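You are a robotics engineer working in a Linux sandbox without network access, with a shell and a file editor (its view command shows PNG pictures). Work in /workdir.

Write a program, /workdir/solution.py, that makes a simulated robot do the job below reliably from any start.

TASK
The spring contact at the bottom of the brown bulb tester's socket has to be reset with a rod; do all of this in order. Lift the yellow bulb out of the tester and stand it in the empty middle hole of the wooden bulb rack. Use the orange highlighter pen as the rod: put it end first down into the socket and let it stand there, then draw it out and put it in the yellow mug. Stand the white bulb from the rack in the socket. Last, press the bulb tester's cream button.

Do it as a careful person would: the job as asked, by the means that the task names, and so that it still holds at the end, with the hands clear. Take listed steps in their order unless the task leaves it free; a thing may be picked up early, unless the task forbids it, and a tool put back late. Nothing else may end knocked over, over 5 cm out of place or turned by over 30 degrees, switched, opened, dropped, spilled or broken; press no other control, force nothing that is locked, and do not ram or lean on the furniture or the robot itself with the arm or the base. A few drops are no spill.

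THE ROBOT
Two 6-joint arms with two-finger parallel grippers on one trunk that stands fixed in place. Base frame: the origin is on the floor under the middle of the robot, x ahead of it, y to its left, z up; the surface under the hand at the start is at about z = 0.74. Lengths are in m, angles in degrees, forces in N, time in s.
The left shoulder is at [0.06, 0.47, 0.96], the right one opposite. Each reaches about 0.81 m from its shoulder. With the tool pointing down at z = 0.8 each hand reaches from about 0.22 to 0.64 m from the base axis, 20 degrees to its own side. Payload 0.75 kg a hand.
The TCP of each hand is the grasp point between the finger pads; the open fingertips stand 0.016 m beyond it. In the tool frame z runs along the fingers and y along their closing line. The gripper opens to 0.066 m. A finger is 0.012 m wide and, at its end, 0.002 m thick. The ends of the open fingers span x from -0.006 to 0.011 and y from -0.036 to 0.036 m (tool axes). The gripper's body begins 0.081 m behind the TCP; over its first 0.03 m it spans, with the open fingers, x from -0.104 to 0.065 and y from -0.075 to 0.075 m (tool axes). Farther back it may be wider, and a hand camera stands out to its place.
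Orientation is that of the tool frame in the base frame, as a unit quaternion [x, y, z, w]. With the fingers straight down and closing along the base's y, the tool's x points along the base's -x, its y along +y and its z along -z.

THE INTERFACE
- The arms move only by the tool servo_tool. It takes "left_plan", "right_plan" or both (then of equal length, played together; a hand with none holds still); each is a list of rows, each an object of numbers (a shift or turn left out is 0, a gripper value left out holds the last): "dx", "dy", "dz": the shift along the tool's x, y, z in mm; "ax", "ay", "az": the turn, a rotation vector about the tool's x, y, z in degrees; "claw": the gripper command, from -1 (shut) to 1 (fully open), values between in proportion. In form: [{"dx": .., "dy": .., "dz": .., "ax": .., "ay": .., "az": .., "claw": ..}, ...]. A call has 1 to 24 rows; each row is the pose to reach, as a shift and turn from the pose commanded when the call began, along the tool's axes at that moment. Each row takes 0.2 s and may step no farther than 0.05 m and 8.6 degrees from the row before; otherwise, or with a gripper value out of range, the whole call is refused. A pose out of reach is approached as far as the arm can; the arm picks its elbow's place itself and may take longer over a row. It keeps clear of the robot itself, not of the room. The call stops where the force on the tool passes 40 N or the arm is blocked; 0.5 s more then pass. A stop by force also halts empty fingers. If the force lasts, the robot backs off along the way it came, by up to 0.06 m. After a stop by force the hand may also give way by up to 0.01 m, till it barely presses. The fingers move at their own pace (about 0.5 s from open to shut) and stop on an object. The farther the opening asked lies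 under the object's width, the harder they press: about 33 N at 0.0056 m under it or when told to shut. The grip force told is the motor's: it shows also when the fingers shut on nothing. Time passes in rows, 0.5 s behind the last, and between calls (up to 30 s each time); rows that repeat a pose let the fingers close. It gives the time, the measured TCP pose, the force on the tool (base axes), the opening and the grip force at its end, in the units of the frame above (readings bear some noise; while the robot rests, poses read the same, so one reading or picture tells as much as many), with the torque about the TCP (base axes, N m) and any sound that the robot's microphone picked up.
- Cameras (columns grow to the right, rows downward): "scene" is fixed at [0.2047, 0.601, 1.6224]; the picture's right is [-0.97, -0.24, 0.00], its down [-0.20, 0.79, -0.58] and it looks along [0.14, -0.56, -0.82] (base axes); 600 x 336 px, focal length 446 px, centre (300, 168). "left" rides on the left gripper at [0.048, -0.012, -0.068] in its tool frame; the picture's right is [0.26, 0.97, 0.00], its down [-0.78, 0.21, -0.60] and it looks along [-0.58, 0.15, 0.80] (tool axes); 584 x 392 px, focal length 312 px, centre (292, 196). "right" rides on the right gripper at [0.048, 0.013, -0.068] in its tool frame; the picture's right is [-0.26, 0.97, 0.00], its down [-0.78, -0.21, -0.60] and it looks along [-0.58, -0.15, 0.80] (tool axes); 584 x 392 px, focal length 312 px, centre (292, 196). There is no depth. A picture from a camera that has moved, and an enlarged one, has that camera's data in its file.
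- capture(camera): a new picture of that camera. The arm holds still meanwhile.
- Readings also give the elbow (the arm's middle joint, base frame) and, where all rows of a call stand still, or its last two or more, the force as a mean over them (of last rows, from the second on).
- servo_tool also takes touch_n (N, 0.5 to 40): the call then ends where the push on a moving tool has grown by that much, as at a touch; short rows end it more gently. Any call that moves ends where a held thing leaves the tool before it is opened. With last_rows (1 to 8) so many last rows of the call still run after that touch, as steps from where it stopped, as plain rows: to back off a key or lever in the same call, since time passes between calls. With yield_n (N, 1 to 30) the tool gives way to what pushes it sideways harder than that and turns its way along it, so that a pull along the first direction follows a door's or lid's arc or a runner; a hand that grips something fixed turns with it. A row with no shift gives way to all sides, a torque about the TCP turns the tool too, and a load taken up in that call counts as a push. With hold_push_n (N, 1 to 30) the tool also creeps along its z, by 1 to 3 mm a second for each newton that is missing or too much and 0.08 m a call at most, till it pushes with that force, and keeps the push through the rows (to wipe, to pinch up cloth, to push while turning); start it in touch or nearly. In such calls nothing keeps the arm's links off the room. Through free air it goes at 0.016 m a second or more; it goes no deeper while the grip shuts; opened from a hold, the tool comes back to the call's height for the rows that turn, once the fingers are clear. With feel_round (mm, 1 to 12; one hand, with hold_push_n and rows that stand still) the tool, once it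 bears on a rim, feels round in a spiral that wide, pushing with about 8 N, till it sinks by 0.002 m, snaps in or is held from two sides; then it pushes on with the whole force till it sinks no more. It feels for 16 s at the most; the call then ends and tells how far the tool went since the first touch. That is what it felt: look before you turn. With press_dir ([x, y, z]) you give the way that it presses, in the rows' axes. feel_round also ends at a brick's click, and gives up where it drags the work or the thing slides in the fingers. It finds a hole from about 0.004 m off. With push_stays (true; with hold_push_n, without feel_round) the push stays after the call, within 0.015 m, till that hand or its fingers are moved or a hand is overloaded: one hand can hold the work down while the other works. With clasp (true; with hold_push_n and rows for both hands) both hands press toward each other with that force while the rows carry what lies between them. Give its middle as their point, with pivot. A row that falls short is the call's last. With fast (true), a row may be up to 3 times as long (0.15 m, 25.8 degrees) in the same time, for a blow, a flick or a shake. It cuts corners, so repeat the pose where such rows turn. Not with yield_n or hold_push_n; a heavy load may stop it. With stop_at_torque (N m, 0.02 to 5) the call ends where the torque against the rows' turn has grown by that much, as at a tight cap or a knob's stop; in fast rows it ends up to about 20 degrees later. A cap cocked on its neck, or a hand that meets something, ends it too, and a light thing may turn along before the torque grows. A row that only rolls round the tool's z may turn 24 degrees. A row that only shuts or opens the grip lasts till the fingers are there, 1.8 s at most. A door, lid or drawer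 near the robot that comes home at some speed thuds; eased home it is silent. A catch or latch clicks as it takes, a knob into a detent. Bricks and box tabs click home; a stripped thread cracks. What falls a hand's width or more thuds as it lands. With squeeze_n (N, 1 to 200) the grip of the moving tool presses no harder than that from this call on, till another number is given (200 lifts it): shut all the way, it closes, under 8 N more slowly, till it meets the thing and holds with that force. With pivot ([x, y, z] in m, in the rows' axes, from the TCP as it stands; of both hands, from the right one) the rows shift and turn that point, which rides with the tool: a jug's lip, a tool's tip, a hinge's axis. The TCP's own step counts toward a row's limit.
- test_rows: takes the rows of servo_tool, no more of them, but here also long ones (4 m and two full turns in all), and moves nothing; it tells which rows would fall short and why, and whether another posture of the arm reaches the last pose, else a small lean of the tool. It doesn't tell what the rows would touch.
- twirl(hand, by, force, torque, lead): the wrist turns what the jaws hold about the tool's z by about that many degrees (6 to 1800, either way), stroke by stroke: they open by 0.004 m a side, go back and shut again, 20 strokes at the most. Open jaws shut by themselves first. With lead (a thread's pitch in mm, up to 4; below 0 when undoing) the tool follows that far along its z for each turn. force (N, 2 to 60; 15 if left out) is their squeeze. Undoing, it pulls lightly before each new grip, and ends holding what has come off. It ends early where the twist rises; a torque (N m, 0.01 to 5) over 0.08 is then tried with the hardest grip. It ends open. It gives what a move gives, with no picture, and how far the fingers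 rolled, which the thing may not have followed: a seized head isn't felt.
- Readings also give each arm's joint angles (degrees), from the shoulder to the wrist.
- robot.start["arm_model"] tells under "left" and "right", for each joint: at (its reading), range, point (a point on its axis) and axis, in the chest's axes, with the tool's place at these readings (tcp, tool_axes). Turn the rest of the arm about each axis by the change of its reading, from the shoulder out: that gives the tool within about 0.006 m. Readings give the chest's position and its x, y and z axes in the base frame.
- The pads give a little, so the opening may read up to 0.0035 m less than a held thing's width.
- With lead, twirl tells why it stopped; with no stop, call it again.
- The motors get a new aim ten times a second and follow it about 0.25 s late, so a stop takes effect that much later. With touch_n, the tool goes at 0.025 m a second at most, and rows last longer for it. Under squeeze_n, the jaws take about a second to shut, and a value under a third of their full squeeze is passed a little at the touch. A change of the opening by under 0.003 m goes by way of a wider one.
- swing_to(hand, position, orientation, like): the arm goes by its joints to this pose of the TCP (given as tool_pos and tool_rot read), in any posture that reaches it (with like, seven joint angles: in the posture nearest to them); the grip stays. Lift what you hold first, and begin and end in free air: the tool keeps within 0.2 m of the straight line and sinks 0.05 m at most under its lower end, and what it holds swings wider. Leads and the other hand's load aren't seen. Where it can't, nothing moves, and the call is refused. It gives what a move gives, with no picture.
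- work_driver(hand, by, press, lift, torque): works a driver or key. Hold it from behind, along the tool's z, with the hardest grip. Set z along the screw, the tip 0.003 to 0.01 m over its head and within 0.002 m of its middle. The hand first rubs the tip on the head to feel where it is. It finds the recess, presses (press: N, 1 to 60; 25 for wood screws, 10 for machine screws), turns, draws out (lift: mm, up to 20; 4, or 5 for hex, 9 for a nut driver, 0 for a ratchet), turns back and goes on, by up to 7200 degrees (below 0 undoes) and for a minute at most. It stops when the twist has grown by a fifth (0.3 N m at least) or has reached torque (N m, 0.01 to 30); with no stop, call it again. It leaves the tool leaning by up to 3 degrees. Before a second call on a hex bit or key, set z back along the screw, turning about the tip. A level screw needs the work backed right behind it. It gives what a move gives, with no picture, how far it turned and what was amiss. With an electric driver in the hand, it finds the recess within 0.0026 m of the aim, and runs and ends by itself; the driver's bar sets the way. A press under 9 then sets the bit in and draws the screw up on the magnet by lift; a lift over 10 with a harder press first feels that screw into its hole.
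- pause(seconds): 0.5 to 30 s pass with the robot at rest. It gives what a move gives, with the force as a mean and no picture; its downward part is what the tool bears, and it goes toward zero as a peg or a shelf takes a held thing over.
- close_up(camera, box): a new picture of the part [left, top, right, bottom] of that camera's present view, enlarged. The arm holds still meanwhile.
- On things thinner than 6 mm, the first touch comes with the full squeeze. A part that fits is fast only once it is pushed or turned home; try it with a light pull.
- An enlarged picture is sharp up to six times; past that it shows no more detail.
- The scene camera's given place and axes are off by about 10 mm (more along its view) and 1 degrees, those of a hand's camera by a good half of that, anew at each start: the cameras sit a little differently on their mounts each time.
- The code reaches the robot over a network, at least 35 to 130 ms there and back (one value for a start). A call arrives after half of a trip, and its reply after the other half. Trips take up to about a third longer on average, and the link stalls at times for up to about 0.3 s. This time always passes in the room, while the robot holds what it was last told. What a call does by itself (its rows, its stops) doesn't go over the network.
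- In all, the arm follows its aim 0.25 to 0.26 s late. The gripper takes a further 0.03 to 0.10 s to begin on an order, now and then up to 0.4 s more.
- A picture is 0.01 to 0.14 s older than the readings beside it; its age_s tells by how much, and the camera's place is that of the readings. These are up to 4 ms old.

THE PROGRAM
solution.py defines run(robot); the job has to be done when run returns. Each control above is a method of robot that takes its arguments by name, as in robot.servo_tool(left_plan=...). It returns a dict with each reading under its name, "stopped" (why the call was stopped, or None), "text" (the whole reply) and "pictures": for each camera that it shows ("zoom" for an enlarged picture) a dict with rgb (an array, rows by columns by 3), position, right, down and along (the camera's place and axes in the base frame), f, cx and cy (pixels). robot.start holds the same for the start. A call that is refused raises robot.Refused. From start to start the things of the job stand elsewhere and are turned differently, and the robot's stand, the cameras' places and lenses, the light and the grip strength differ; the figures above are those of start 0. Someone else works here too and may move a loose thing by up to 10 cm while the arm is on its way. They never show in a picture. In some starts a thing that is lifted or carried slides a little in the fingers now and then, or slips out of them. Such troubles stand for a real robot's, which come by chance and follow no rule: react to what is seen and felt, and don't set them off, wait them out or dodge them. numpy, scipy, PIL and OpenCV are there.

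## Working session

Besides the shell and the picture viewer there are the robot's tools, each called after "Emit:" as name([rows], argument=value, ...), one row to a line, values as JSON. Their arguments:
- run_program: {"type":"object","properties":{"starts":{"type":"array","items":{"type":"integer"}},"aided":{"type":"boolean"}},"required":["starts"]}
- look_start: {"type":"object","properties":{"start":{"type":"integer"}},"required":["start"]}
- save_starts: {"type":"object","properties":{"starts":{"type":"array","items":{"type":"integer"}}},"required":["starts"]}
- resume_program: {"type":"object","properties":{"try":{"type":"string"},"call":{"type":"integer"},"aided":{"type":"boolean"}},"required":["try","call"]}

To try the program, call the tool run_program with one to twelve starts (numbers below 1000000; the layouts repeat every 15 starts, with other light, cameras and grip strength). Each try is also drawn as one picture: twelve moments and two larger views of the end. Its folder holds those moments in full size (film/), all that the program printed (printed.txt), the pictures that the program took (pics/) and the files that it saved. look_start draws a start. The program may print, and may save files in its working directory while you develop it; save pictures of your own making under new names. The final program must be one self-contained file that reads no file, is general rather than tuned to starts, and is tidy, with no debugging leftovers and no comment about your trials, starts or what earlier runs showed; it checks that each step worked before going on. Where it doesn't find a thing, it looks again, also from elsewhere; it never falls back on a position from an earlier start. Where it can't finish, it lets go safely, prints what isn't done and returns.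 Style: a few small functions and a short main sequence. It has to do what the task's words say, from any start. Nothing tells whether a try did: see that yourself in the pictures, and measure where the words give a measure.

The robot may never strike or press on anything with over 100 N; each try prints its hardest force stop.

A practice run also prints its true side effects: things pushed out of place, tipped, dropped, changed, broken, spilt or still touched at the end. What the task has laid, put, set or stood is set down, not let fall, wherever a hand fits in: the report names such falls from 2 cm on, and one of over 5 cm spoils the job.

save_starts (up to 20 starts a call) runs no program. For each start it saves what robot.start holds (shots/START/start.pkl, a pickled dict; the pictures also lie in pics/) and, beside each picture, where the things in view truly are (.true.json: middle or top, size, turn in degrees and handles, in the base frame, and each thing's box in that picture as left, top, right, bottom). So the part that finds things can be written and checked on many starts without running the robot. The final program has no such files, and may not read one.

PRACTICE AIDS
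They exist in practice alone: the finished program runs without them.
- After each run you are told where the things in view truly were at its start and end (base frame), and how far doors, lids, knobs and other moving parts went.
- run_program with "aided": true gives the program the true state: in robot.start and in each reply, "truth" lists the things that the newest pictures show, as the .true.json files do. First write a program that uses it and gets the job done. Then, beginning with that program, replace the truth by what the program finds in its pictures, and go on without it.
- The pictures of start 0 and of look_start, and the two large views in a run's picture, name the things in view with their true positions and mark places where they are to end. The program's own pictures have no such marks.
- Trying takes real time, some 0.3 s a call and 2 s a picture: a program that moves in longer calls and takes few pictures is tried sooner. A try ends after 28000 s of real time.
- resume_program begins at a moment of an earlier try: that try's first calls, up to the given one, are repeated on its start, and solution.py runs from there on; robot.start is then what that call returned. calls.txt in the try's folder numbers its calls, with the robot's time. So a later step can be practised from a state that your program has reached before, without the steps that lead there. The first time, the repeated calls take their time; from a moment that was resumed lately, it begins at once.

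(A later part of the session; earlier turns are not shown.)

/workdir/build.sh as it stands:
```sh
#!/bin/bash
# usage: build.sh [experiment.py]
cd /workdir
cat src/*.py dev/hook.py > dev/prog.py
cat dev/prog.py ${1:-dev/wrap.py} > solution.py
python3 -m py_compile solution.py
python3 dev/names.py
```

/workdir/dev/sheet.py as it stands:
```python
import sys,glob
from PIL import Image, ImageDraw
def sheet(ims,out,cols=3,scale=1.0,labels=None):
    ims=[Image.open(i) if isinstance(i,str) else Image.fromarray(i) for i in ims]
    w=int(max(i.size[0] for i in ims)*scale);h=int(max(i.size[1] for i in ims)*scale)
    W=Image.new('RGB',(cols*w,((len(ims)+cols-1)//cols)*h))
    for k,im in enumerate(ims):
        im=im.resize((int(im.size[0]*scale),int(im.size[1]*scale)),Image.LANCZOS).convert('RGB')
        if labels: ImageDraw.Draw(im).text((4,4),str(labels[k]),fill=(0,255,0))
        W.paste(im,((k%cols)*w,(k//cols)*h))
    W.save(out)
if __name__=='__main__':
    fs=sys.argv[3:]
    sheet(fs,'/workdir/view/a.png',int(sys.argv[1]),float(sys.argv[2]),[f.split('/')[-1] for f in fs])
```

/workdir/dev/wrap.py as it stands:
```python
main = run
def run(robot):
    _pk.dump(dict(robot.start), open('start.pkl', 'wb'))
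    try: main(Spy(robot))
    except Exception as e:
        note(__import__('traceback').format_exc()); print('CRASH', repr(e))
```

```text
truly, parts that move: bulb tester test button slides from 0 (shut) to 3 (open) mm: -0 at the start, -0 to 3 on the way, -0 at the end; tape rewinder lid turns from 0 (shut) to 100 (open) degrees: -0 at the start, -0 to -0 on the way, -0 at the end; battery tester test button slides from 0 (shut) to 3 (open) mm: -0 at the start, -0 to -0 on the way, -0 at the end; battery tester plus contact slides from 0 (shut) to 1 (open) mm: -0 at the start, -0 to -0 on the way, -0 at the end; battery tester sliding contact slides from 0 (shut) to 20 (open) mm: 0 at the start, 0 to 0 on the way, 0 at the end; battery charger start button slides from 0 (shut) to 3 (open) mm: -0 at the start, -0 to -0 on the way, -0 at the end; battery charger lid turns from 0 (shut) to 100 (open) degrees: -0 at the start, -0 to -0 on the way, -0 at the end; computer tower eject button slides from 0 (shut) to 3 (open) mm: -0 at the start, -0 to -0 on the way, -0 at the end

start 162: the program ran to its end; ended at 641 s after 344 calls; force stops 0; side effects: none; picture: runs/036_start162/film.png
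truly, at the start (base frame, m): yellow light bulb middle [0.68, 0.15, 0.849], turned -90.0 degrees; bulb rack middle cup top [0.5, -0.05, 0.75], turned -90.0 degrees; highlighter middle [0.255, 0.049, 0.748], turned 153.0 degrees; bulb tester socket top [0.68, 0.15, 0.795], turned -90.0 degrees; mug middle [0.368, 0.242, 0.787], turned 69.0 degrees; white light bulb middle [0.5, 0.025, 0.804], turned -90.0 degrees; bulb tester test button middle [0.62, 0.11, 0.793], slid to -0.0 (shut 0.0, open 0.003); blue light bulb middle [0.5, -0.125, 0.804], turned -90.0 degrees; battery tester test button middle [0.487, 0.372, 0.771], slid to -0.0 (shut 0.0, open 0.003); battery tester plus contact middle [0.543, 0.367, 0.78], slid to -0.0 (shut 0.0, open 0.001); rechargeable AA battery middle [0.475, 0.295, 0.751], turned -90.0 degrees; D battery middle [0.485, 0.225, 0.759], turned -90.0 degrees; rechargeable AA battery middle [0.498, 0.295, 0.751], turned -90.0 degrees; battery tester sliding contact middle [0.543, 0.438, 0.783], slid to 0.0 (shut 0.0, open 0.02); rechargeable AA battery middle [0.521, 0.295, 0.751], turned -90.0 degrees; battery tester middle [0.515, 0.4, 0.758], turned -90.0 degrees
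truly, at the end (base frame, m): yellow light bulb middle [0.501, -0.05, 0.804], turned -115.0 degrees; bulb rack middle cup top [0.501, -0.049, 0.75], turned -89.0 degrees; highlighter middle [0.361, 0.225, 0.808], turned 40.0 degrees; bulb tester socket top [0.68, 0.15, 0.795], turned -90.0 degrees; mug middle [0.368, 0.242, 0.787], turned 69.0 degrees; white light bulb middle [0.68, 0.149, 0.849], turned -41.0 degrees; bulb tester test button middle [0.62, 0.11, 0.793], slid to -0.0 (shut 0.0, open 0.003); blue light bulb middle [0.501, -0.124, 0.804], turned -89.0 degrees; bulb rack middle [0.501, -0.049, 0.753], turned -89.0 degrees; teal nine volt battery middle [0.485, 0.145, 0.752], turned -90.0 degrees; video tape middle [0.505, -0.395, 0.777], turned -93.0 degrees; smoke alarm battery door middle [0.301, -0.55, 0.777], turned to -0.0 degrees (shut 0.0, open 100.0); AA battery middle [0.52, 0.145, 0.751], turned -90.0 degrees; video tape middle [0.505, -0.395, 0.752], turned -88.0 degrees; D battery middle [0.485, 0.225, 0.759], turned -90.0 degrees; smoke alarm middle [0.3, -0.55, 0.756], turned -90.0 degrees
truly, parts that move: bulb tester test button slides from 0 (shut) to 3 (open) mm: -0 at the start, -0 to 3 on the way, -0 at the end; battery tester test button slides from 0 (shut) to 3 (open) mm: -0 at the start, -0 to -0 on the way, -0 at the end; battery tester plus contact slides from 0 (shut) to 1 (open) mm: -0 at the start, -0 to -0 on the way, -0 at the end; battery tester sliding contact slides from 0 (shut) to 20 (open) mm: 0 at the start, 0 to 0 on the way, 0 at the end; tape rewinder lid turns from 0 (shut) to 100 (open) degrees: -0 at the start, -0 to -0 on the way, -0 at the end; battery charger start button slides from 0 (shut) to 3 (open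) mm: -0 at the start, -0 to -0 on the way, -0 at the end; smoke alarm battery door turns from 0 (shut) to 100 (open) degrees: -0 at the start, -0 to -0 on the way, -0 at the end; battery charger lid turns from 0 (shut) to 100 (open) degrees: -0 at the start, -0 to -0 on the way, -0 at the end

start 163: the program ran to its end; ended at 729 s after 379 calls; force stops 0; side effects: none; picture: runs/036_start163/film.png
truly, at the start (base frame, m): yellow light bulb middle [0.68, 0.15, 0.849], turned -90.0 degrees; bulb rack middle cup top [0.5, -0.05, 0.75], turned -90.0 degrees; highlighter middle [0.387, 0.032, 0.748], turned 106.0 degrees; bulb tester socket top [0.68, 0.15, 0.795], turned -90.0 degrees; mug middle [0.257, 0.198, 0.787], turned 149.0 degrees; white light bulb middle [0.5, 0.025, 0.804], turned -90.0 degrees; bulb tester test button middle [0.62, 0.11, 0.793], slid to -0.0 (shut 0.0, open 0.003); blue light bulb middle [0.5, -0.125, 0.804], turned -90.0 degrees; bulb rack middle [0.5, -0.05, 0.753], turned -90.0 degrees; D battery middle [0.485, 0.225, 0.759], turned -90.0 degrees; teal nine volt battery middle [0.485, 0.145, 0.752], turned -90.0 degrees; rechargeable AA battery middle [0.475, 0.295, 0.751], turned -90.0 degrees; battery tester test button middle [0.487, 0.372, 0.771], slid to -0.0 (shut 0.0, open 0.003); tape rewinder lid middle [0.654, -0.09, 0.811], turned to -0.0 degrees (shut 0.0, open 100.0); rechargeable AA battery middle [0.498, 0.295, 0.751], turned -90.0 degrees; AA battery middle [0.52, 0.145, 0.751], turned -90.0 degrees
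truly, at the end (base frame, m): yellow light bulb middle [0.5, -0.051, 0.804], turned -109.0 degrees; bulb rack middle cup top [0.5, -0.051, 0.75], turned -90.0 degrees; highlighter middle [0.271, 0.19, 0.808], turned -133.0 degrees; bulb tester socket top [0.68, 0.15, 0.795], turned -90.0 degrees; mug middle [0.257, 0.198, 0.787], turned 149.0 degrees; white light bulb middle [0.681, 0.15, 0.849], turned -53.0 degrees; bulb tester test button middle [0.62, 0.11, 0.793], slid to -0.0 (shut 0.0, open 0.003); blue light bulb middle [0.5, -0.126, 0.804], turned -90.0 degrees; bulb rack middle [0.5, -0.051, 0.753], turned -90.0 degrees; teal nine volt battery middle [0.485, 0.145, 0.752], turned -90.0 degrees; smoke alarm battery door middle [0.301, -0.55, 0.777], turned to -0.0 degrees (shut 0.0, open 100.0); video tape middle [0.505, -0.395, 0.777], turned -93.0 degrees; AA battery middle [0.52, 0.145, 0.751], turned -90.0 degrees; smoke alarm middle [0.3, -0.55, 0.756], turned -90.0 degrees; video tape middle [0.505, -0.395, 0.752], turned -88.0 degrees; D battery middle [0.485, 0.225, 0.759], turned -90.0 degrees
truly, parts that move: bulb tester test button slides from 0 (shut) to 3 (open) mm: -0 at the start, -0 to 3 on the way, -0 at the end; battery tester test button slides from 0 (shut) to 3 (open) mm: -0 at the start, -0 to -0 on the way, -0 at the end; tape rewinder lid turns from 0 (shut) to 100 (open) degrees: -0 at the start, -0 to -0 on the way, -0 at the end; battery tester plus contact slides from 0 (shut) to 1 (open) mm: -0 at the start, -0 to -0 on the way, -0 at the end; battery tester sliding contact slides from 0 (shut) to 20 (open) mm: 0 at the start, 0 to 0 on the way, 0 at the end; battery charger start button slides from 0 (shut) to 3 (open) mm: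 -0 at the start, -0 to -0 on the way, -0 at the end; smoke alarm battery door turns from 0 (shut) to 100 (open) degrees: -0 at the start, -0 to -0 on the way, -0 at the end; battery charger lid turns from 0 (shut) to 100 (open) degrees: -0 at the start, -0 to -0 on the way, -0 at the end

start 164: the program ran to its end; ended at 755 s after 399 calls; force stops 0; side effects: none; picture: runs/036_start164/film.png
truly, at the start (base frame, m): yellow light bulb middle [0.68, 0.15, 0.849], turned -90.0 degrees; bulb rack middle cup top [0.5, -0.05, 0.75], turned -90.0 degrees; highlighter middle [0.314, -0.023, 0.748], turned 135.0 degrees; bulb tester socket top [0.68, 0.15, 0.795], turned -90.0 degrees; mug middle [0.271, 0.176, 0.787], turned -86.0 degrees; white light bulb middle [0.5, 0.025, 0.804], turned -90.0 degrees; bulb tester test button middle [0.62, 0.11, 0.793], slid to -0.0 (shut 0.0, open 0.003); blue light bulb middle [0.5, -0.125, 0.804], turned -90.0 degrees; D battery middle [0.485, 0.225, 0.759], turned -90.0 degrees; teal nine volt battery middle [0.485, 0.145, 0.752], turned -90.0 degrees; bulb rack middle [0.5, -0.05, 0.753], turned -90.0 degrees; AA battery middle [0.52, 0.145, 0.751], turned -90.0 degrees; rechargeable AA battery middle [0.475, 0.295, 0.751], turned -90.0 degrees; battery tray middle [0.51, 0.215, 0.75], turned -90.0 degrees; C battery middle [0.535, 0.225, 0.756], turned -90.0 degrees; rechargeable AA battery middle [0.498, 0.295, 0.751], turned -90.0 degrees
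truly, at the end (base frame, m): yellow light bulb middle [0.502, -0.053, 0.804], turned -113.0 degrees; bulb rack middle cup top [0.502, -0.053, 0.75], turned -90.0 degrees; highlighter middle [0.272, 0.193, 0.808], turned -143.0 degrees; bulb tester socket top [0.68, 0.15, 0.795], turned -90.0 degrees; mug middle [0.271, 0.176, 0.787], turned -86.0 degrees; white light bulb middle [0.68, 0.149, 0.849], turned -26.0 degrees; bulb tester test button middle [0.62, 0.11, 0.793], slid to -0.0 (shut 0.0, open 0.003); blue light bulb middle [0.502, -0.128, 0.804], turned -90.0 degrees; bulb rack middle [0.502, -0.053, 0.753], turned -90.0 degrees; teal nine volt battery middle [0.485, 0.145, 0.752], turned -90.0 degrees; video tape middle [0.505, -0.395, 0.777], turned -93.0 degrees; smoke alarm battery door middle [0.301, -0.55, 0.777], turned to -0.0 degrees (shut 0.0, open 100.0); AA battery middle [0.52, 0.145, 0.751], turned -90.0 degrees; video tape middle [0.505, -0.395, 0.752], turned -88.0 degrees; D battery middle [0.485, 0.225, 0.759], turned -90.0 degrees; AA battery middle [0.542, 0.145, 0.751], turned -90.0 degrees
truly, parts that move: bulb tester test button slides from 0 (shut) to 3 (open) mm: -0 at the start, -0 to 3 on the way, -0 at the end; battery tester test button slides from 0 (shut) to 3 (open) mm: -0 at the start, -0 to -0 on the way, -0 at the end; battery tester plus contact slides from 0 (shut) to 1 (open) mm: -0 at the start, -0 to -0 on the way, -0 at the end; battery tester sliding contact slides from 0 (shut) to 20 (open) mm: 0 at the start, 0 to 0 on the way, 0 at the end; tape rewinder lid turns from 0 (shut) to 100 (open) degrees: -0 at the start, -0 to -0 on the way, -0 at the end; battery charger start button slides from 0 (shut) to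 3 (open) mm: -0 at the start, -0 to -0 on the way, -0 at the end; smoke alarm battery door turns from 0 (shut) to 100 (open) degrees: -0 at the start, -0 to -0 on the way, -0 at the end; battery charger lid turns from 0 (shut) to 100 (open) degrees: -0 at the start, -0 to -0 on the way, -0 at the end

start 165: the program ran to its end; ended at 674 s after 367 calls; force stops 0; side effects: none; picture: runs/036_start165/film.png
truly, at the start (base frame, m): yellow light bulb middle [0.68, 0.15, 0.849], turned -90.0 degrees; bulb rack middle cup top [0.5, -0.05, 0.75], turned -90.0 degrees; highlighter middle [0.31, -0.07, 0.748], turned -174.0 degrees; bulb tester socket top [0.68, 0.15, 0.795], turned -90.0 degrees; mug middle [0.261, 0.264, 0.787], turned 36.0 degrees; white light bulb middle [0.5, 0.025, 0.804], turned -90.0 degrees; bulb tester test button middle [0.62, 0.11, 0.793], slid to -0.0 (shut 0.0, open 0.003); blue light bulb middle [0.5, -0.125, 0.804], turned -90.0 degrees; bulb rack middle [0.5, -0.05, 0.753], turned -90.0 degrees; D battery middle [0.485, 0.225, 0.759], turned -90.0 degrees; teal nine volt battery middle [0.485, 0.145, 0.752], turned -90.0 degrees; rechargeable AA battery middle [0.475, 0.295, 0.751], turned -90.0 degrees; rechargeable AA battery middle [0.498, 0.295, 0.751], turned -90.0 degrees; battery tray middle [0.51, 0.215, 0.75], turned -90.0 degrees; battery tester test button middle [0.487, 0.372, 0.771], slid to -0.0 (shut 0.0, open 0.003); AA battery middle [0.52, 0.145, 0.751], turned -90.0 degrees
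truly, at the end (base frame, m): yellow light bulb middle [0.501, -0.05, 0.804], turned -109.0 degrees; bulb rack middle cup top [0.501, -0.05, 0.75], turned -90.0 degrees; highlighter middle [0.246, 0.253, 0.808], turned -149.0 degrees; bulb tester socket top [0.68, 0.15, 0.795], turned -90.0 degrees; mug middle [0.261, 0.264, 0.787], turned 36.0 degrees; white light bulb middle [0.681, 0.15, 0.849], turned -42.0 degrees; bulb tester test button middle [0.62, 0.11, 0.793], slid to -0.0 (shut 0.0, open 0.003); blue light bulb middle [0.501, -0.124, 0.804], turned -90.0 degrees; bulb rack middle [0.501, -0.05, 0.753], turned -90.0 degrees; teal nine volt battery middle [0.485, 0.145, 0.752], turned -90.0 degrees; video tape middle [0.505, -0.395, 0.777], turned -93.0 degrees; AA battery middle [0.52, 0.145, 0.751], turned -90.0 degrees; video tape middle [0.505, -0.395, 0.752], turned -88.0 degrees; D battery middle [0.485, 0.225, 0.759], turned -90.0 degrees; AA battery middle [0.542, 0.145, 0.751], turned -90.0 degrees; battery tray middle [0.51, 0.215, 0.75], turned -90.0 degrees
truly, parts that move: bulb tester test button slides from 0 (shut) to 3 (open) mm: -0 at the start, -0 to 3 on the way, -0 at the end; battery tester test button slides from 0 (shut) to 3 (open) mm: -0 at the start, -0 to -0 on the way, -0 at the end; battery tester plus contact slides from 0 (shut) to 1 (open) mm: -0 at the start, -0 to -0 on the way, -0 at the end; battery tester sliding contact slides from 0 (shut) to 20 (open) mm: 0 at the start, 0 to 0 on the way, 0 at the end; tape rewinder lid turns from 0 (shut) to 100 (open) degrees: -0 at the start, -0 to -0 on the way, -0 at the end; battery charger start button slides from 0 (shut) to 3 (open) mm: -0 at the start, -0 to -0 on the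 way, -0 at the end; battery charger lid turns from 0 (shut) to 100 (open) degrees: -0 at the start, -0 to -0 on the way, -0 at the end; computer tower disc tray slides from 0 (shut) to 140 (open) mm: 0 at the start, 0 to 0 on the way, 0 at the end

start 166: the program ran to its end; ended at 762 s after 393 calls; force stops 0; side effects: none; picture: runs/036_start166/film.png
truly, at the start (base frame, m): yellow light bulb middle [0.68, 0.15, 0.849], turned -90.0 degrees; bulb rack middle cup top [0.5, -0.05, 0.75], turned -90.0 degrees; highlighter middle [0.299, -0.061, 0.748], turned 165.0 degrees; bulb tester socket top [0.68, 0.15, 0.795], turned -90.0 degrees; mug middle [0.285, 0.157, 0.787], turned 98.0 degrees; white light bulb middle [0.5, 0.025, 0.804], turned -90.0 degrees; bulb tester test button middle [0.62, 0.11, 0.793], slid to -0.0 (shut 0.0, open 0.003); blue light bulb middle [0.5, -0.125, 0.804], turned -90.0 degrees; D battery middle [0.485, 0.225, 0.759], turned -90.0 degrees; teal nine volt battery middle [0.485, 0.145, 0.752], turned -90.0 degrees; bulb rack middle [0.5, -0.05, 0.753], turned -90.0 degrees; rechargeable AA battery middle [0.475, 0.295, 0.751], turned -90.0 degrees; AA battery middle [0.52, 0.145, 0.751], turned -90.0 degrees; battery tray middle [0.51, 0.215, 0.75], turned -90.0 degrees; rechargeable AA battery middle [0.498, 0.295, 0.751], turned -90.0 degrees; C battery middle [0.535, 0.225, 0.756], turned -90.0 degrees
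truly, at the end (base frame, m): yellow light bulb middle [0.501, -0.051, 0.804], turned -117.0 degrees; bulb rack middle cup top [0.501, -0.051, 0.75], turned -90.0 degrees; highlighter middle [0.288, 0.138, 0.808], turned 17.0 degrees; bulb tester socket top [0.68, 0.15, 0.795], turned -90.0 degrees; mug middle [0.285, 0.157, 0.787], turned 98.0 degrees; white light bulb middle [0.679, 0.149, 0.849], turned -24.0 degrees; bulb tester test button middle [0.62, 0.11, 0.793], slid to -0.0 (shut 0.0, open 0.003); blue light bulb middle [0.501, -0.126, 0.804], turned -90.0 degrees; bulb rack middle [0.501, -0.051, 0.753], turned -90.0 degrees; teal nine volt battery middle [0.485, 0.145, 0.752], turned -90.0 degrees; smoke alarm battery door middle [0.301, -0.55, 0.777], turned to -0.0 degrees (shut 0.0, open 100.0); video tape middle [0.505, -0.395, 0.777], turned -93.0 degrees; smoke alarm middle [0.3, -0.55, 0.756], turned -90.0 degrees; AA battery middle [0.52, 0.145, 0.751], turned -90.0 degrees; video tape middle [0.505, -0.395, 0.752], turned -88.0 degrees; D battery middle [0.485, 0.225, 0.759], turned -90.0 degrees
truly, parts that move: bulb tester test button slides from 0 (shut) to 3 (open) mm: -0 at the start, -0 to 3 on the way, -0 at the end; battery tester test button slides from 0 (shut) to 3 (open) mm: -0 at the start, -0 to -0 on the way, -0 at the end; battery tester plus contact slides from 0 (shut) to 1 (open) mm: -0 at the start, -0 to -0 on the way, -0 at the end; battery tester sliding contact slides from 0 (shut) to 20 (open) mm: 0 at the start, 0 to 0 on the way, 0 at the end; tape rewinder lid turns from 0 (shut) to 100 (open) degrees: -0 at the start, -0 to -0 on the way, -0 at the end; battery charger start button slides from 0 (shut) to 3 (open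) mm: -0 at the start, -0 to -0 on the way, -0 at the end; smoke alarm battery door turns from 0 (shut) to 100 (open) degrees: -0 at the start, -0 to -0 on the way, -0 at the end; battery charger lid turns from 0 (shut) to 100 (open) degrees: -0 at the start, -0 to -0 on the way, -0 at the end
```

View /workdir/runs/036_start159/film.png

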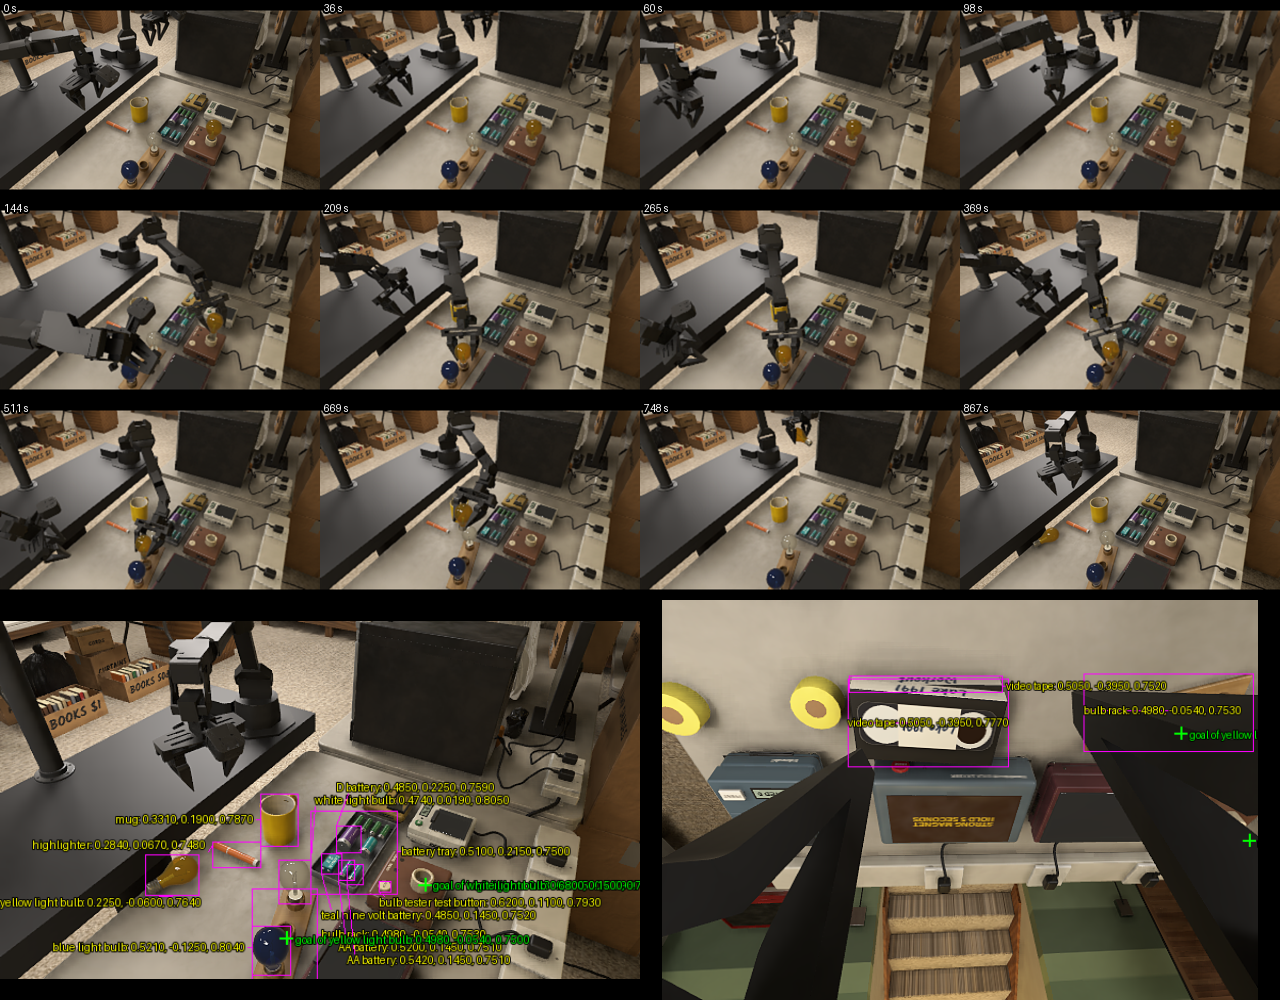

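```bash
cd /workdir; cp solution.py old/final_036.py; sed -n 50,200p runs/036_start159/calls.txt | cut -c1-140 | awk '{printf "%s | ", $0} END{print ""}' | cut -c1-6000; ls runs/036_start159/pics | grep png | tr '\n' ' '
```

```text
50 80.7 s servo_tool | 51 81.8 s pause | 52 81.9 s capture | 53 87.2 s servo_tool | 54 90.6 s servo_tool | 55 91.7 s pause | 56 91.8 s capture | 57 93.0 s pause | 58 93.1 s close_up | 59 94.3 s pause | 60 94.4 s close_up | 61 95.6 s pause | 62 95.7 s close_up | 63 97.0 s pause | 64 97.0 s close_up | 65 98.2 s pause | 66 98.4 s close_up | 67 99.6 s pause | 68 99.7 s close_up | 69 103.1 s servo_tool | 70 104.2 s pause | 71 104.3 s capture | 72 105.5 s pause | 73 105.6 s close_up | 74 111.1 s servo_tool | 75 116.1 s servo_tool | 76 121.5 s servo_tool | 77 122.5 s servo_tool | 78 124.8 s servo_tool | 79 125.9 s pause | 80 126.0 s capture | 81 128.2 s servo_tool | 82 129.2 s pause | 83 129.4 s capture | 84 131.9 s servo_tool | 85 133.3 s servo_tool | 86 134.8 s servo_tool | 87 136.4 s servo_tool | 88 139.6 s servo_tool | 89 143.8 s servo_tool | 90 144.9 s pause | 91 145.0 s close_up | 92 149.9 s servo_tool | 93 151.0 s pause | 94 151.2 s close_up | 95 155.8 s servo_tool | 96 158.3 s servo_tool | 97 161.1 s servo_tool | 98 164.9 s servo_tool | 99 168.4 s servo_tool | 100 169.5 s pause | 101 169.6 s close_up | 102 175.1 s servo_tool | 103 176.1 s servo_tool | 104 177.2 s pause | 105 177.3 s close_up | 106 180.7 s servo_tool | 107 182.1 s servo_tool | 108 183.5 s servo_tool | 109 184.9 s servo_tool | 110 186.3 s servo_tool | 111 187.5 s pause | 112 187.6 s close_up | 113 193.1 s servo_tool | 114 194.1 s servo_tool | 115 195.2 s pause | 116 195.3 s close_up | 117 197.1 s servo_tool | 118 201.1 s servo_tool | 119 202.5 s servo_tool | 120 203.6 s pause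 | 121 203.8 s close_up | 122 209.2 s servo_tool | 123 210.3 s servo_tool | 124 211.4 s pause | 125 211.5 s close_up | 126 213.4 s servo_tool | 127 214.8 s servo_tool | 128 216.2 s servo_tool | 129 219.8 s servo_tool | 130 221.2 s servo_tool | 131 222.3 s pause | 132 222.4 s close_up | 133 228.0 s servo_tool | 134 229.0 s servo_tool | 135 230.1 s pause | 136 230.2 s close_up | 137 232.2 s servo_tool | 138 233.6 s servo_tool | 139 235.1 s servo_tool | 140 236.5 s servo_tool | 141 240.1 s servo_tool | 142 242.7 s servo_tool | 143 244.1 s servo_tool | 144 245.2 s pause | 145 245.3 s close_up | 146 250.9 s servo_tool | 147 251.9 s servo_tool | 148 253.0 s pause | 149 253.1 s close_up | 150 255.8 s servo_tool | 151 257.2 s servo_tool | 152 258.3 s pause | 153 258.4 s close_up | 154 263.9 s servo_tool | 155 264.9 s servo_tool | 156 266.1 s pause | 157 266.1 s close_up | 158 268.6 s servo_tool | 159 270.1 s servo_tool | 160 271.2 s pause | 161 271.3 s close_up | 162 276.8 s servo_tool | 163 277.8 s servo_tool | 164 278.9 s pause | 165 279.0 s close_up | 166 281.9 s servo_tool | 167 283.4 s servo_tool | 168 284.5 s pause | 169 284.6 s close_up | 170 290.1 s servo_tool | 171 291.1 s servo_tool | 172 292.2 s pause | 173 292.3 s close_up | 174 295.1 s servo_tool | 175 296.5 s servo_tool | 176 297.6 s pause | 177 297.7 s close_up | 178 303.2 s servo_tool | 179 304.2 s servo_tool | 180 305.3 s pause | 181 305.4 s close_up | 182 308.2 s servo_tool | 183 309.6 s servo_tool | 184 310.7 s pause | 185 310.8 s close_up | 186 316.4 s servo_tool | 187 317.4 s servo_tool | 188 318.5 s pause | 189 318.6 s close_up | 190 321.6 s servo_tool | 191 324.9 s servo_tool | 192 330.3 s servo_tool | 193 331.4 s servo_tool | 194 336.4 s servo_tool | 195 337.5 s pause | 196 337.6 s capture | 197 338.8 s pause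 | 198 338.9 s close_up | 199 342.8 s servo_tool | 200 348.2 s servo_tool | 
000_left.png 000_right.png 000_scene.png 005_right.png 009_right.png 013_right.png 016_right.png 020_right.png 024_right.png 028_right.png 032_right.png 036_right.png 039_left.png 043_left.png 047_left.png 051_left.png 054_left.png 058_left.png 061_left.png 065_left.png 070_right.png 073_zoom.png 075_zoom.png 077_zoom.png 079_zoom.png 082_zoom.png 084_zoom.png 088_right.png 090_zoom.png 099_left.png 103_left.png 113_zoom.png 116_zoom.png 125_zoom.png 130_zoom.png 138_zoom.png 143_zoom.png 148_zoom.png 153_zoom.png 161_zoom.png 165_zoom.png 175_zoom.png 180_zoom.png 184_zoom.png 189_zoom.png 193_zoom.png 198_zoom.png 202_zoom.png 206_zoom.png 211_zoom.png 215_zoom.png 220_zoom.png 224_zoom.png 232_right.png 234_zoom.png 243_zoom.png 248_zoom.png 255_zoom.png 260_zoom.png 268_zoom.png 273_zoom.png 281_zoom.png 286_zoom.png 294_zoom.png 302_right.png 304_zoom.png 311_zoom.png 315_zoom.png 322_zoom.png 327_zoom.png 334_zoom.png 340_right.png 342_zoom.png 350_zoom.png 355_zoom.png 363_zoom.png 367_zoom.png 376_zoom.png 380_zoom.png 388_zoom.png 393_zoom.png 400_right.png 402_zoom.png 409_zoom.png 413_zoom.png 421_zoom.png 426_zoom.png 434_zoom.png 439_right.png 441_zoom.png 450_zoom.png 454_zoom.png 463_zoom.png 467_zoom.png 475_zoom.png 479_zoom.png 
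```

```bash
cd /workdir; P=runs/036_start159/pics; python3 dev/sheet.py 4 0.62 $P/{125,130,138,143,148,153,161,165,175,180,184,189,193,198,220,224}_zoom.png
```

```text
(no output)
```

View /workdir/view/a.png

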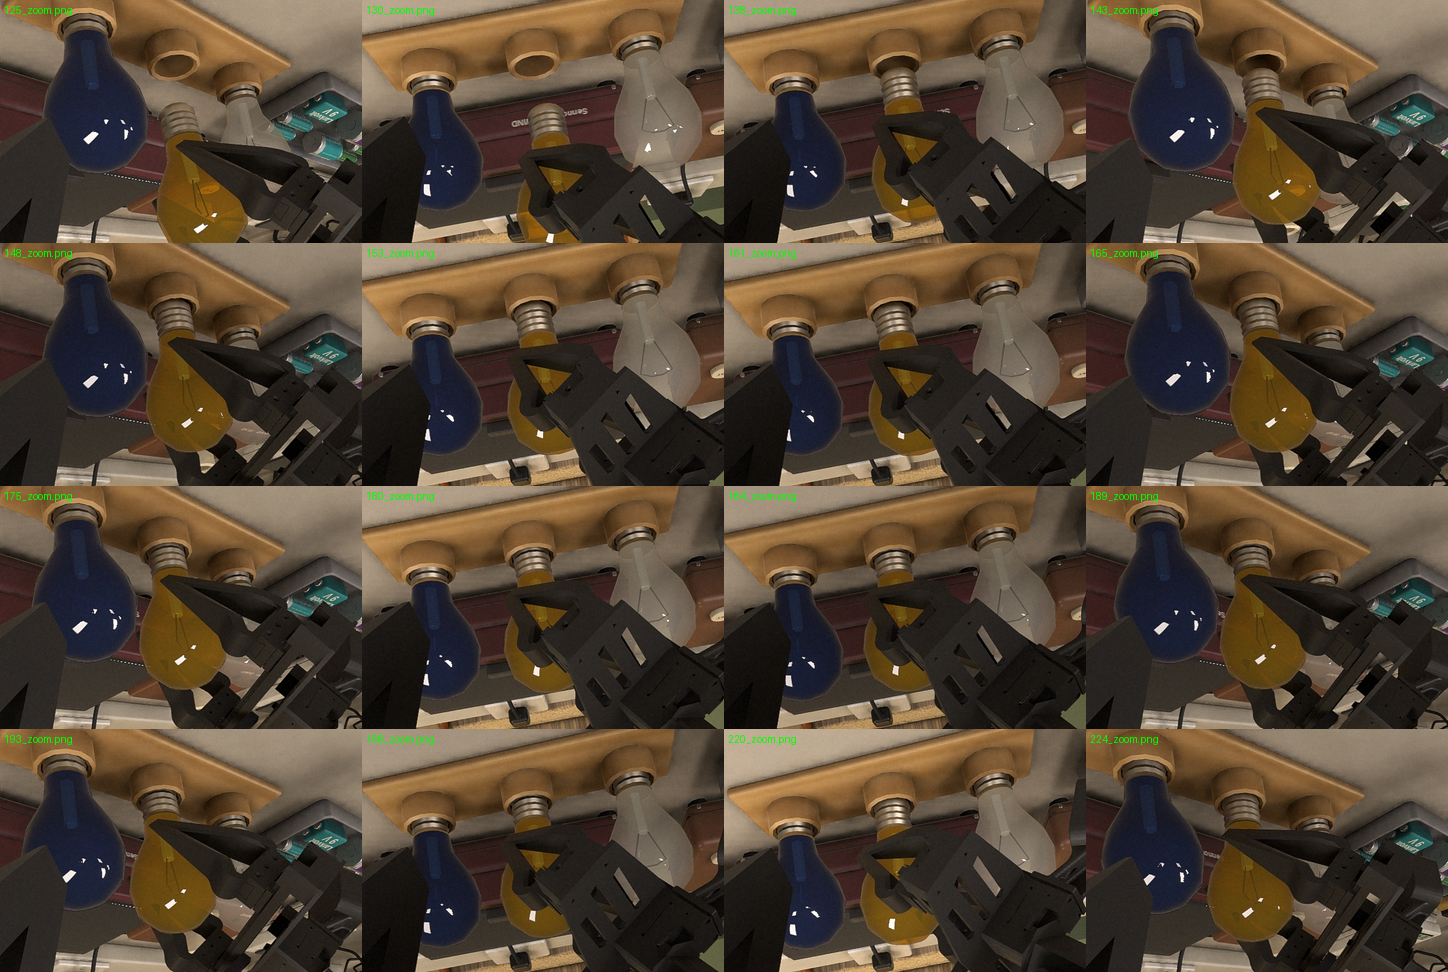

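```bash
cd /workdir; ./build.sh; sed -n 80,200p dev/hook.py; python3 dev/ev.py 023 024 025 035 | sed -E 's/^([0-9]+) cal[^|]*\|([^|]*)\|.*/\1 \2/'
```

```text
def load_calibration(b):
    s = _os.getcwd().split('start')[1]
    for a, c in zip((b.left, b.right), _pk.load(open(f'/workdir/dev/calib/{s}.pkl', 'rb'))): a.zero, a.mount = c
    return int(s)
def save_state(b, n):
    _os.makedirs('state', exist_ok=True)
    arms = [{k: getattr(a, k) for k in ('zero', 'mount', 'aim', 'sag', 'friction', 'load_origin', 'load_axis')} for a in (b.left, b.right)]
    names = {id(t): k for k, t in vars(b).items()}
    things = {k: (t.origin, t.axis, names.get(id(t.hole)) if t.hole else None, t.shape.upright) for k, t in vars(b).items() if isinstance(t, Thing)}
    _pk.dump((arms, things, names.get(id(b.left.load))), open(f'state/{n}.pkl', 'wb'))
def resumed(robot, run, n):
    now = robot.start
    robot = Spy(robot); robot.start = _pk.load(open(f"/workdir/shots/{run.split('start')[1]}/start.pkl", 'rb')) if not _os.path.exists(f'/workdir/runs/{run}/start.pkl') else _pk.load(open(f'/workdir/runs/{run}/start.pkl', 'rb'))
    robot.n = n; b = Bench(robot); b.left.readings.update(now)
    if _os.path.exists(f'/workdir/runs/{run}/state/{n}.pkl'):
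        arms, things, load = _pk.load(open(f'/workdir/runs/{run}/state/{n}.pkl', 'rb'))
        for a, d in zip((b.left, b.right), arms): vars(a).update(d)
        for k, (o, a, h, up) in things.items():
            t = getattr(b, k); t.origin, t.axis, t.hole = o, a, h and getattr(b, h); t.shape = replace(t.shape, upright=up)
        b.left.load = load and getattr(b, load)
    else: load_calibration(b)
    return robot, b
def found_one(thing, view, near, guess, origin, axis, fit):
    if _LOG[1] is None: print('found', thing.name, guess, mm(origin - guess), round(fit, 2)); return
    o = near.meet(near.project(origin), guess[2]); t = true_pose(thing.name)
    note('  find', thing.name, o, 'from guess', mm(o - guess), 'dz', mm(origin - o)[2], round(fit, 2), t and mm(o - t[0]))
    tag = thing.name.split()[0].replace("'s", ""); _LOG.append(0)
    keep(f'{len(_LOG):03d}_find_' + tag, dict(views=[view, near], name=thing.name, guess=guess, got=(origin, axis, fit)))
    show(f'find_{tag}_{len(_LOG)}', near, (thing.shape, origin, axis))
_look = Arm.look
def _kept_look(self, at=None, span=0.16):
    v = _look(self, at, span)
    if at is None and self.side == 'right' and _LOG[1] and _LOG[1].n > 52: _LOG[1].n < 60 and keep('whole', [v, dict(_LOG[1].T)])
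    return v
Arm.look = _kept_look
def followed(arm, path, way):
    if _LOG[1] and arm.side == 'left':
        with open('follow.pkl', 'ab') as f: _pk.dump((_LOG[1].n, np.array(path), way, arm.joints(), arm.sag.copy(), arm.friction.copy()), f)

import sys as _sys
def _after(owner, name, f):
    g = owner[name] if isinstance(owner, dict) else getattr(owner, name)
    def w(*a, **k):
        r = g(*a, **k); f(r, _sys._getframe(1), *a, **k); return r
    owner.__setitem__(name, w) if isinstance(owner, dict) else setattr(owner, name, w)
def _located(r, fr, views, shape, origin, axis=UP, reach=.015, lean=0):
    L = fr.f_locals
    if fr.f_code.co_name == 'spot': spotted(L['self'], views, *r, reach, lean)
    if fr.f_code.co_name == 'find': found_one(L['self'], L['view'], views[0], origin, *r)
def _fitted(r, fr, res, *a):
    if fr.f_code.co_name == 'calibrate':
        e = res(r); note('calibration', fr.f_locals['pairs'].shape[1], (np.abs(e) < 1).sum(), np.abs(e[-8:] * 3).max(), np.mean(np.abs(e) < 1))
def _took(r, fr, b, arm, t, axes):
    if fr.f_code.co_name == 'bring_in_reach': note('RELAY', arm.side, fr.f_locals['cost'], t.hold, axes[2], r)
_after(globals(), 'locate', _located); _after(globals(), 'robust_fit', _fitted); _after(Bench, 'take', _took)
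_after(Bench, '__init__', lambda r, fr, b, robot: setattr(robot, 'bench', b))
_after(Bench, 'watch', lambda r, fr, b, t, h: note('watch', mm(t.foot() - h.origin), angle(t.axis, UP), r, true_offset(t, h), mm(b.left.read('grip_width'))))
_after(Bench, 'rests_in', lambda r, fr, b, t, h: note('RESTS', t.name, h.name, bool(t.hole), r))
_after(Bench, 'choose_grip', lambda r, fr, b, t, h: note('GRIP', t.name, r[0], angle(-r[1][:, 2], t.axis), r[1][2, 1], np.degrees(b.left.inverse(t.handle(r[1]), r[1])).round()))
_after(Bench, 'choose_place', lambda r, fr, b, a, t: note('LAY', 0., r[0], r[1][2]))
_after(Hand, 'grasp', lambda r, fr, a, t, axes: note('take', mm((t.origin + t.hold * t.axis - a.pose()[0]) @ axes), mm(a.read('grip_width')), a.read('grasp_force')))
_after(Hand, 'carry', lambda r, fr, a, foot, *_, **k: note('  carry', mm(a.load.foot() - foot)))
_after(Hand, 'push', lambda r, fr, a, p, axes, d: note('press', d, r))
113 75y10.4 t t t w6 w34 w6 w-15 w-15 ok 
114 cal0.87/0.3
115 73y12.3 t t t w5 w36 w7 w-15 w-17 ok 
116 75y9.8 t t t w9 w28 w5 w-16 w-17 ok 
117 71y11.2 t t t w10 w30 w4 w-16 w-17 ok 
118 75y10.5 t t w6 w30 w5 w-15 w-16 ok 
119 75y10.6 t t w8 w26 w2 w-14 w-17 ok 
120 73y11.1 t t t w8 w37 w9 w-16 w-16 ok 
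121 68y11.2 t w6 w28 w5 w-16 w-16 ok 
122 77y10.1 t w8 w30 w7 w-14 w-17 ok 
123 73y10.1 t w17 w30 w8 w-16 w-17 ok 
124 71y9.4 t w13 w33 low111y0.32 w10 w-3 w-9 low139y0.29 w-7 w-16 w-16 ok 
125 75y8.7 t w13 w30 w6 w-16 w-16 ok 
126 77y7.6 t w7 w29 w6 w-15 w-17 ok 
128 73y10.1 t w10 low105y0.31 w41 w4 low123y0.31 w-15 w-17 ok 
129 68y11.1 t w8 w32 w7 w-13 w-17 ok 
130 75y11.7 t w16 w36 w5 w-16 w-17 ok 
131 73y9.5 t w6 w33 w5 w-16 w-17 ok 
132 75y10.8 t w7 w29 w7 w-15 w-17 ok 
133 73y10.4 t w5 w31 w5 w-15 w-17 ok 
134 75y10.1 t w9 w26 w5 w-4 w-14 w-17 ok 
135 71y10.8 t w10 w27 w7 w-15 w-17 ok 
136 68y10.9 t w18 w40 w6 w-15 w-17 ok 
137 75y10.1 t w6 w25 w7 w-4 w-16 w-15 ok 
138 71y10.4 t w12 w30 w9 w-11 w-16 w-16 ok 
139 75y9.9 t w11 w27 w6 w-16 w-17 ok 
140 70y8.6 t w12 w32 w5 w-14 w-17 ok 
141 75y7.6 t w9 w27 w4 w-15 w-16 ok 
130 75y11.6 t w18 w36 w4 w-16 w-17 ok 
143 73y10.4 t w5 w32 w6 w-3 w-14 w-17 ok 
144 77y10.8 t w4 w29 w9 low127y0.31 w-13 w-17 ok 
145 77y11.9 t w8 w29 w5 w-15 w-16 ok 
146 75y9.3 t w3 w29 w5 w-14 w-17 ok 
147 71y10.9 t w10 w27 w8 w-15 w-17 ok 
148 75y10.5 t w11 w32 w9 w-16 w-17 ok 
149 75y10.2 t w13 w28 w6 w-16 w-17 ok 
150 73y10.4 t w15 w27 w6 w-16 w-17 ok 
151 77y11.0 t w8 w31 w6 w-16 w-17 ok 
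152 75y10.2 t w11 w34 w4 w-14 w-17 ok 
153 73y10.3 t w7 w32 w8 w-3 w-3 w-16 w-17 ok 
```

Emit:
run_program(starts=[159], aided=true)

```text
start 159: the program ran to its end; ended at 726 s after 378 calls; force stops 0; side effects: none; picture: runs/037_start159/film.png
truly, at the start (base frame, m): yellow light bulb middle [0.68, 0.15, 0.849], turned -90.0 degrees; bulb rack middle cup top [0.5, -0.05, 0.75], turned -90.0 degrees; highlighter middle [0.284, 0.067, 0.748], turned -180.0 degrees; bulb tester socket top [0.68, 0.15, 0.795], turned -90.0 degrees; mug middle [0.331, 0.19, 0.787], turned 92.0 degrees; white light bulb middle [0.5, 0.025, 0.804], turned -90.0 degrees; bulb tester test button middle [0.62, 0.11, 0.793], slid to -0.0 (shut 0.0, open 0.003); blue light bulb middle [0.5, -0.125, 0.804], turned -90.0 degrees; bulb rack middle [0.5, -0.05, 0.753], turned -90.0 degrees; D battery middle [0.485, 0.225, 0.759], turned -90.0 degrees; battery tester test button middle [0.487, 0.372, 0.771], slid to -0.0 (shut 0.0, open 0.003); rechargeable AA battery middle [0.475, 0.295, 0.751], turned -90.0 degrees; rechargeable AA battery middle [0.498, 0.295, 0.751], turned -90.0 degrees; tape rewinder lid middle [0.654, -0.09, 0.811], turned to -0.0 degrees (shut 0.0, open 100.0); battery tester plus contact middle [0.543, 0.367, 0.78], slid to -0.0 (shut 0.0, open 0.001); teal nine volt battery middle [0.485, 0.145, 0.752], turned -90.0 degrees
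truly, at the end (base frame, m): yellow light bulb middle [0.502, -0.052, 0.804], turned -111.0 degrees; bulb rack middle cup top [0.502, -0.052, 0.75], turned -89.0 degrees; highlighter middle [0.332, 0.172, 0.808], turned -105.0 degrees; bulb tester socket top [0.68, 0.15, 0.795], turned -90.0 degrees; mug middle [0.331, 0.19, 0.787], turned 92.0 degrees; white light bulb middle [0.679, 0.149, 0.849], turned -29.0 degrees; bulb tester test button middle [0.62, 0.11, 0.793], slid to -0.0 (shut 0.0, open 0.003); blue light bulb middle [0.503, -0.127, 0.804], turned -89.0 degrees; teal nine volt battery middle [0.485, 0.145, 0.752], turned -90.0 degrees; bulb rack middle [0.502, -0.052, 0.753], turned -89.0 degrees; video tape middle [0.505, -0.395, 0.777], turned -93.0 degrees; AA battery middle [0.52, 0.145, 0.751], turned -90.0 degrees; video tape middle [0.505, -0.395, 0.752], turned -88.0 degrees; D battery middle [0.485, 0.225, 0.759], turned -90.0 degrees; AA battery middle [0.542, 0.145, 0.751], turned -90.0 degrees; battery tray middle [0.51, 0.215, 0.75], turned -90.0 degrees
truly, parts that move: bulb tester test button slides from 0 (shut) to 3 (open) mm: -0 at the start, -0 to 3 on the way, -0 at the end; battery tester test button slides from 0 (shut) to 3 (open) mm: -0 at the start, -0 to -0 on the way, -0 at the end; tape rewinder lid turns from 0 (shut) to 100 (open) degrees: -0 at the start, -0 to -0 on the way, -0 at the end; battery tester plus contact slides from 0 (shut) to 1 (open) mm: -0 at the start, -0 to -0 on the way, -0 at the end; battery tester sliding contact slides from 0 (shut) to 20 (open) mm: 0 at the start, 0 to 0 on the way, 0 at the end; computer tower disc tray slides from 0 (shut) to 140 (open) mm: 0 at the start, 0 to 0 on the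 way, 0 at the end; battery charger start button slides from 0 (shut) to 3 (open) mm: -0 at the start, -0 to -0 on the way, -0 at the end; smoke alarm battery door turns from 0 (shut) to 100 (open) degrees: -0 at the start, -0 to -0 on the way, -0 at the end
```

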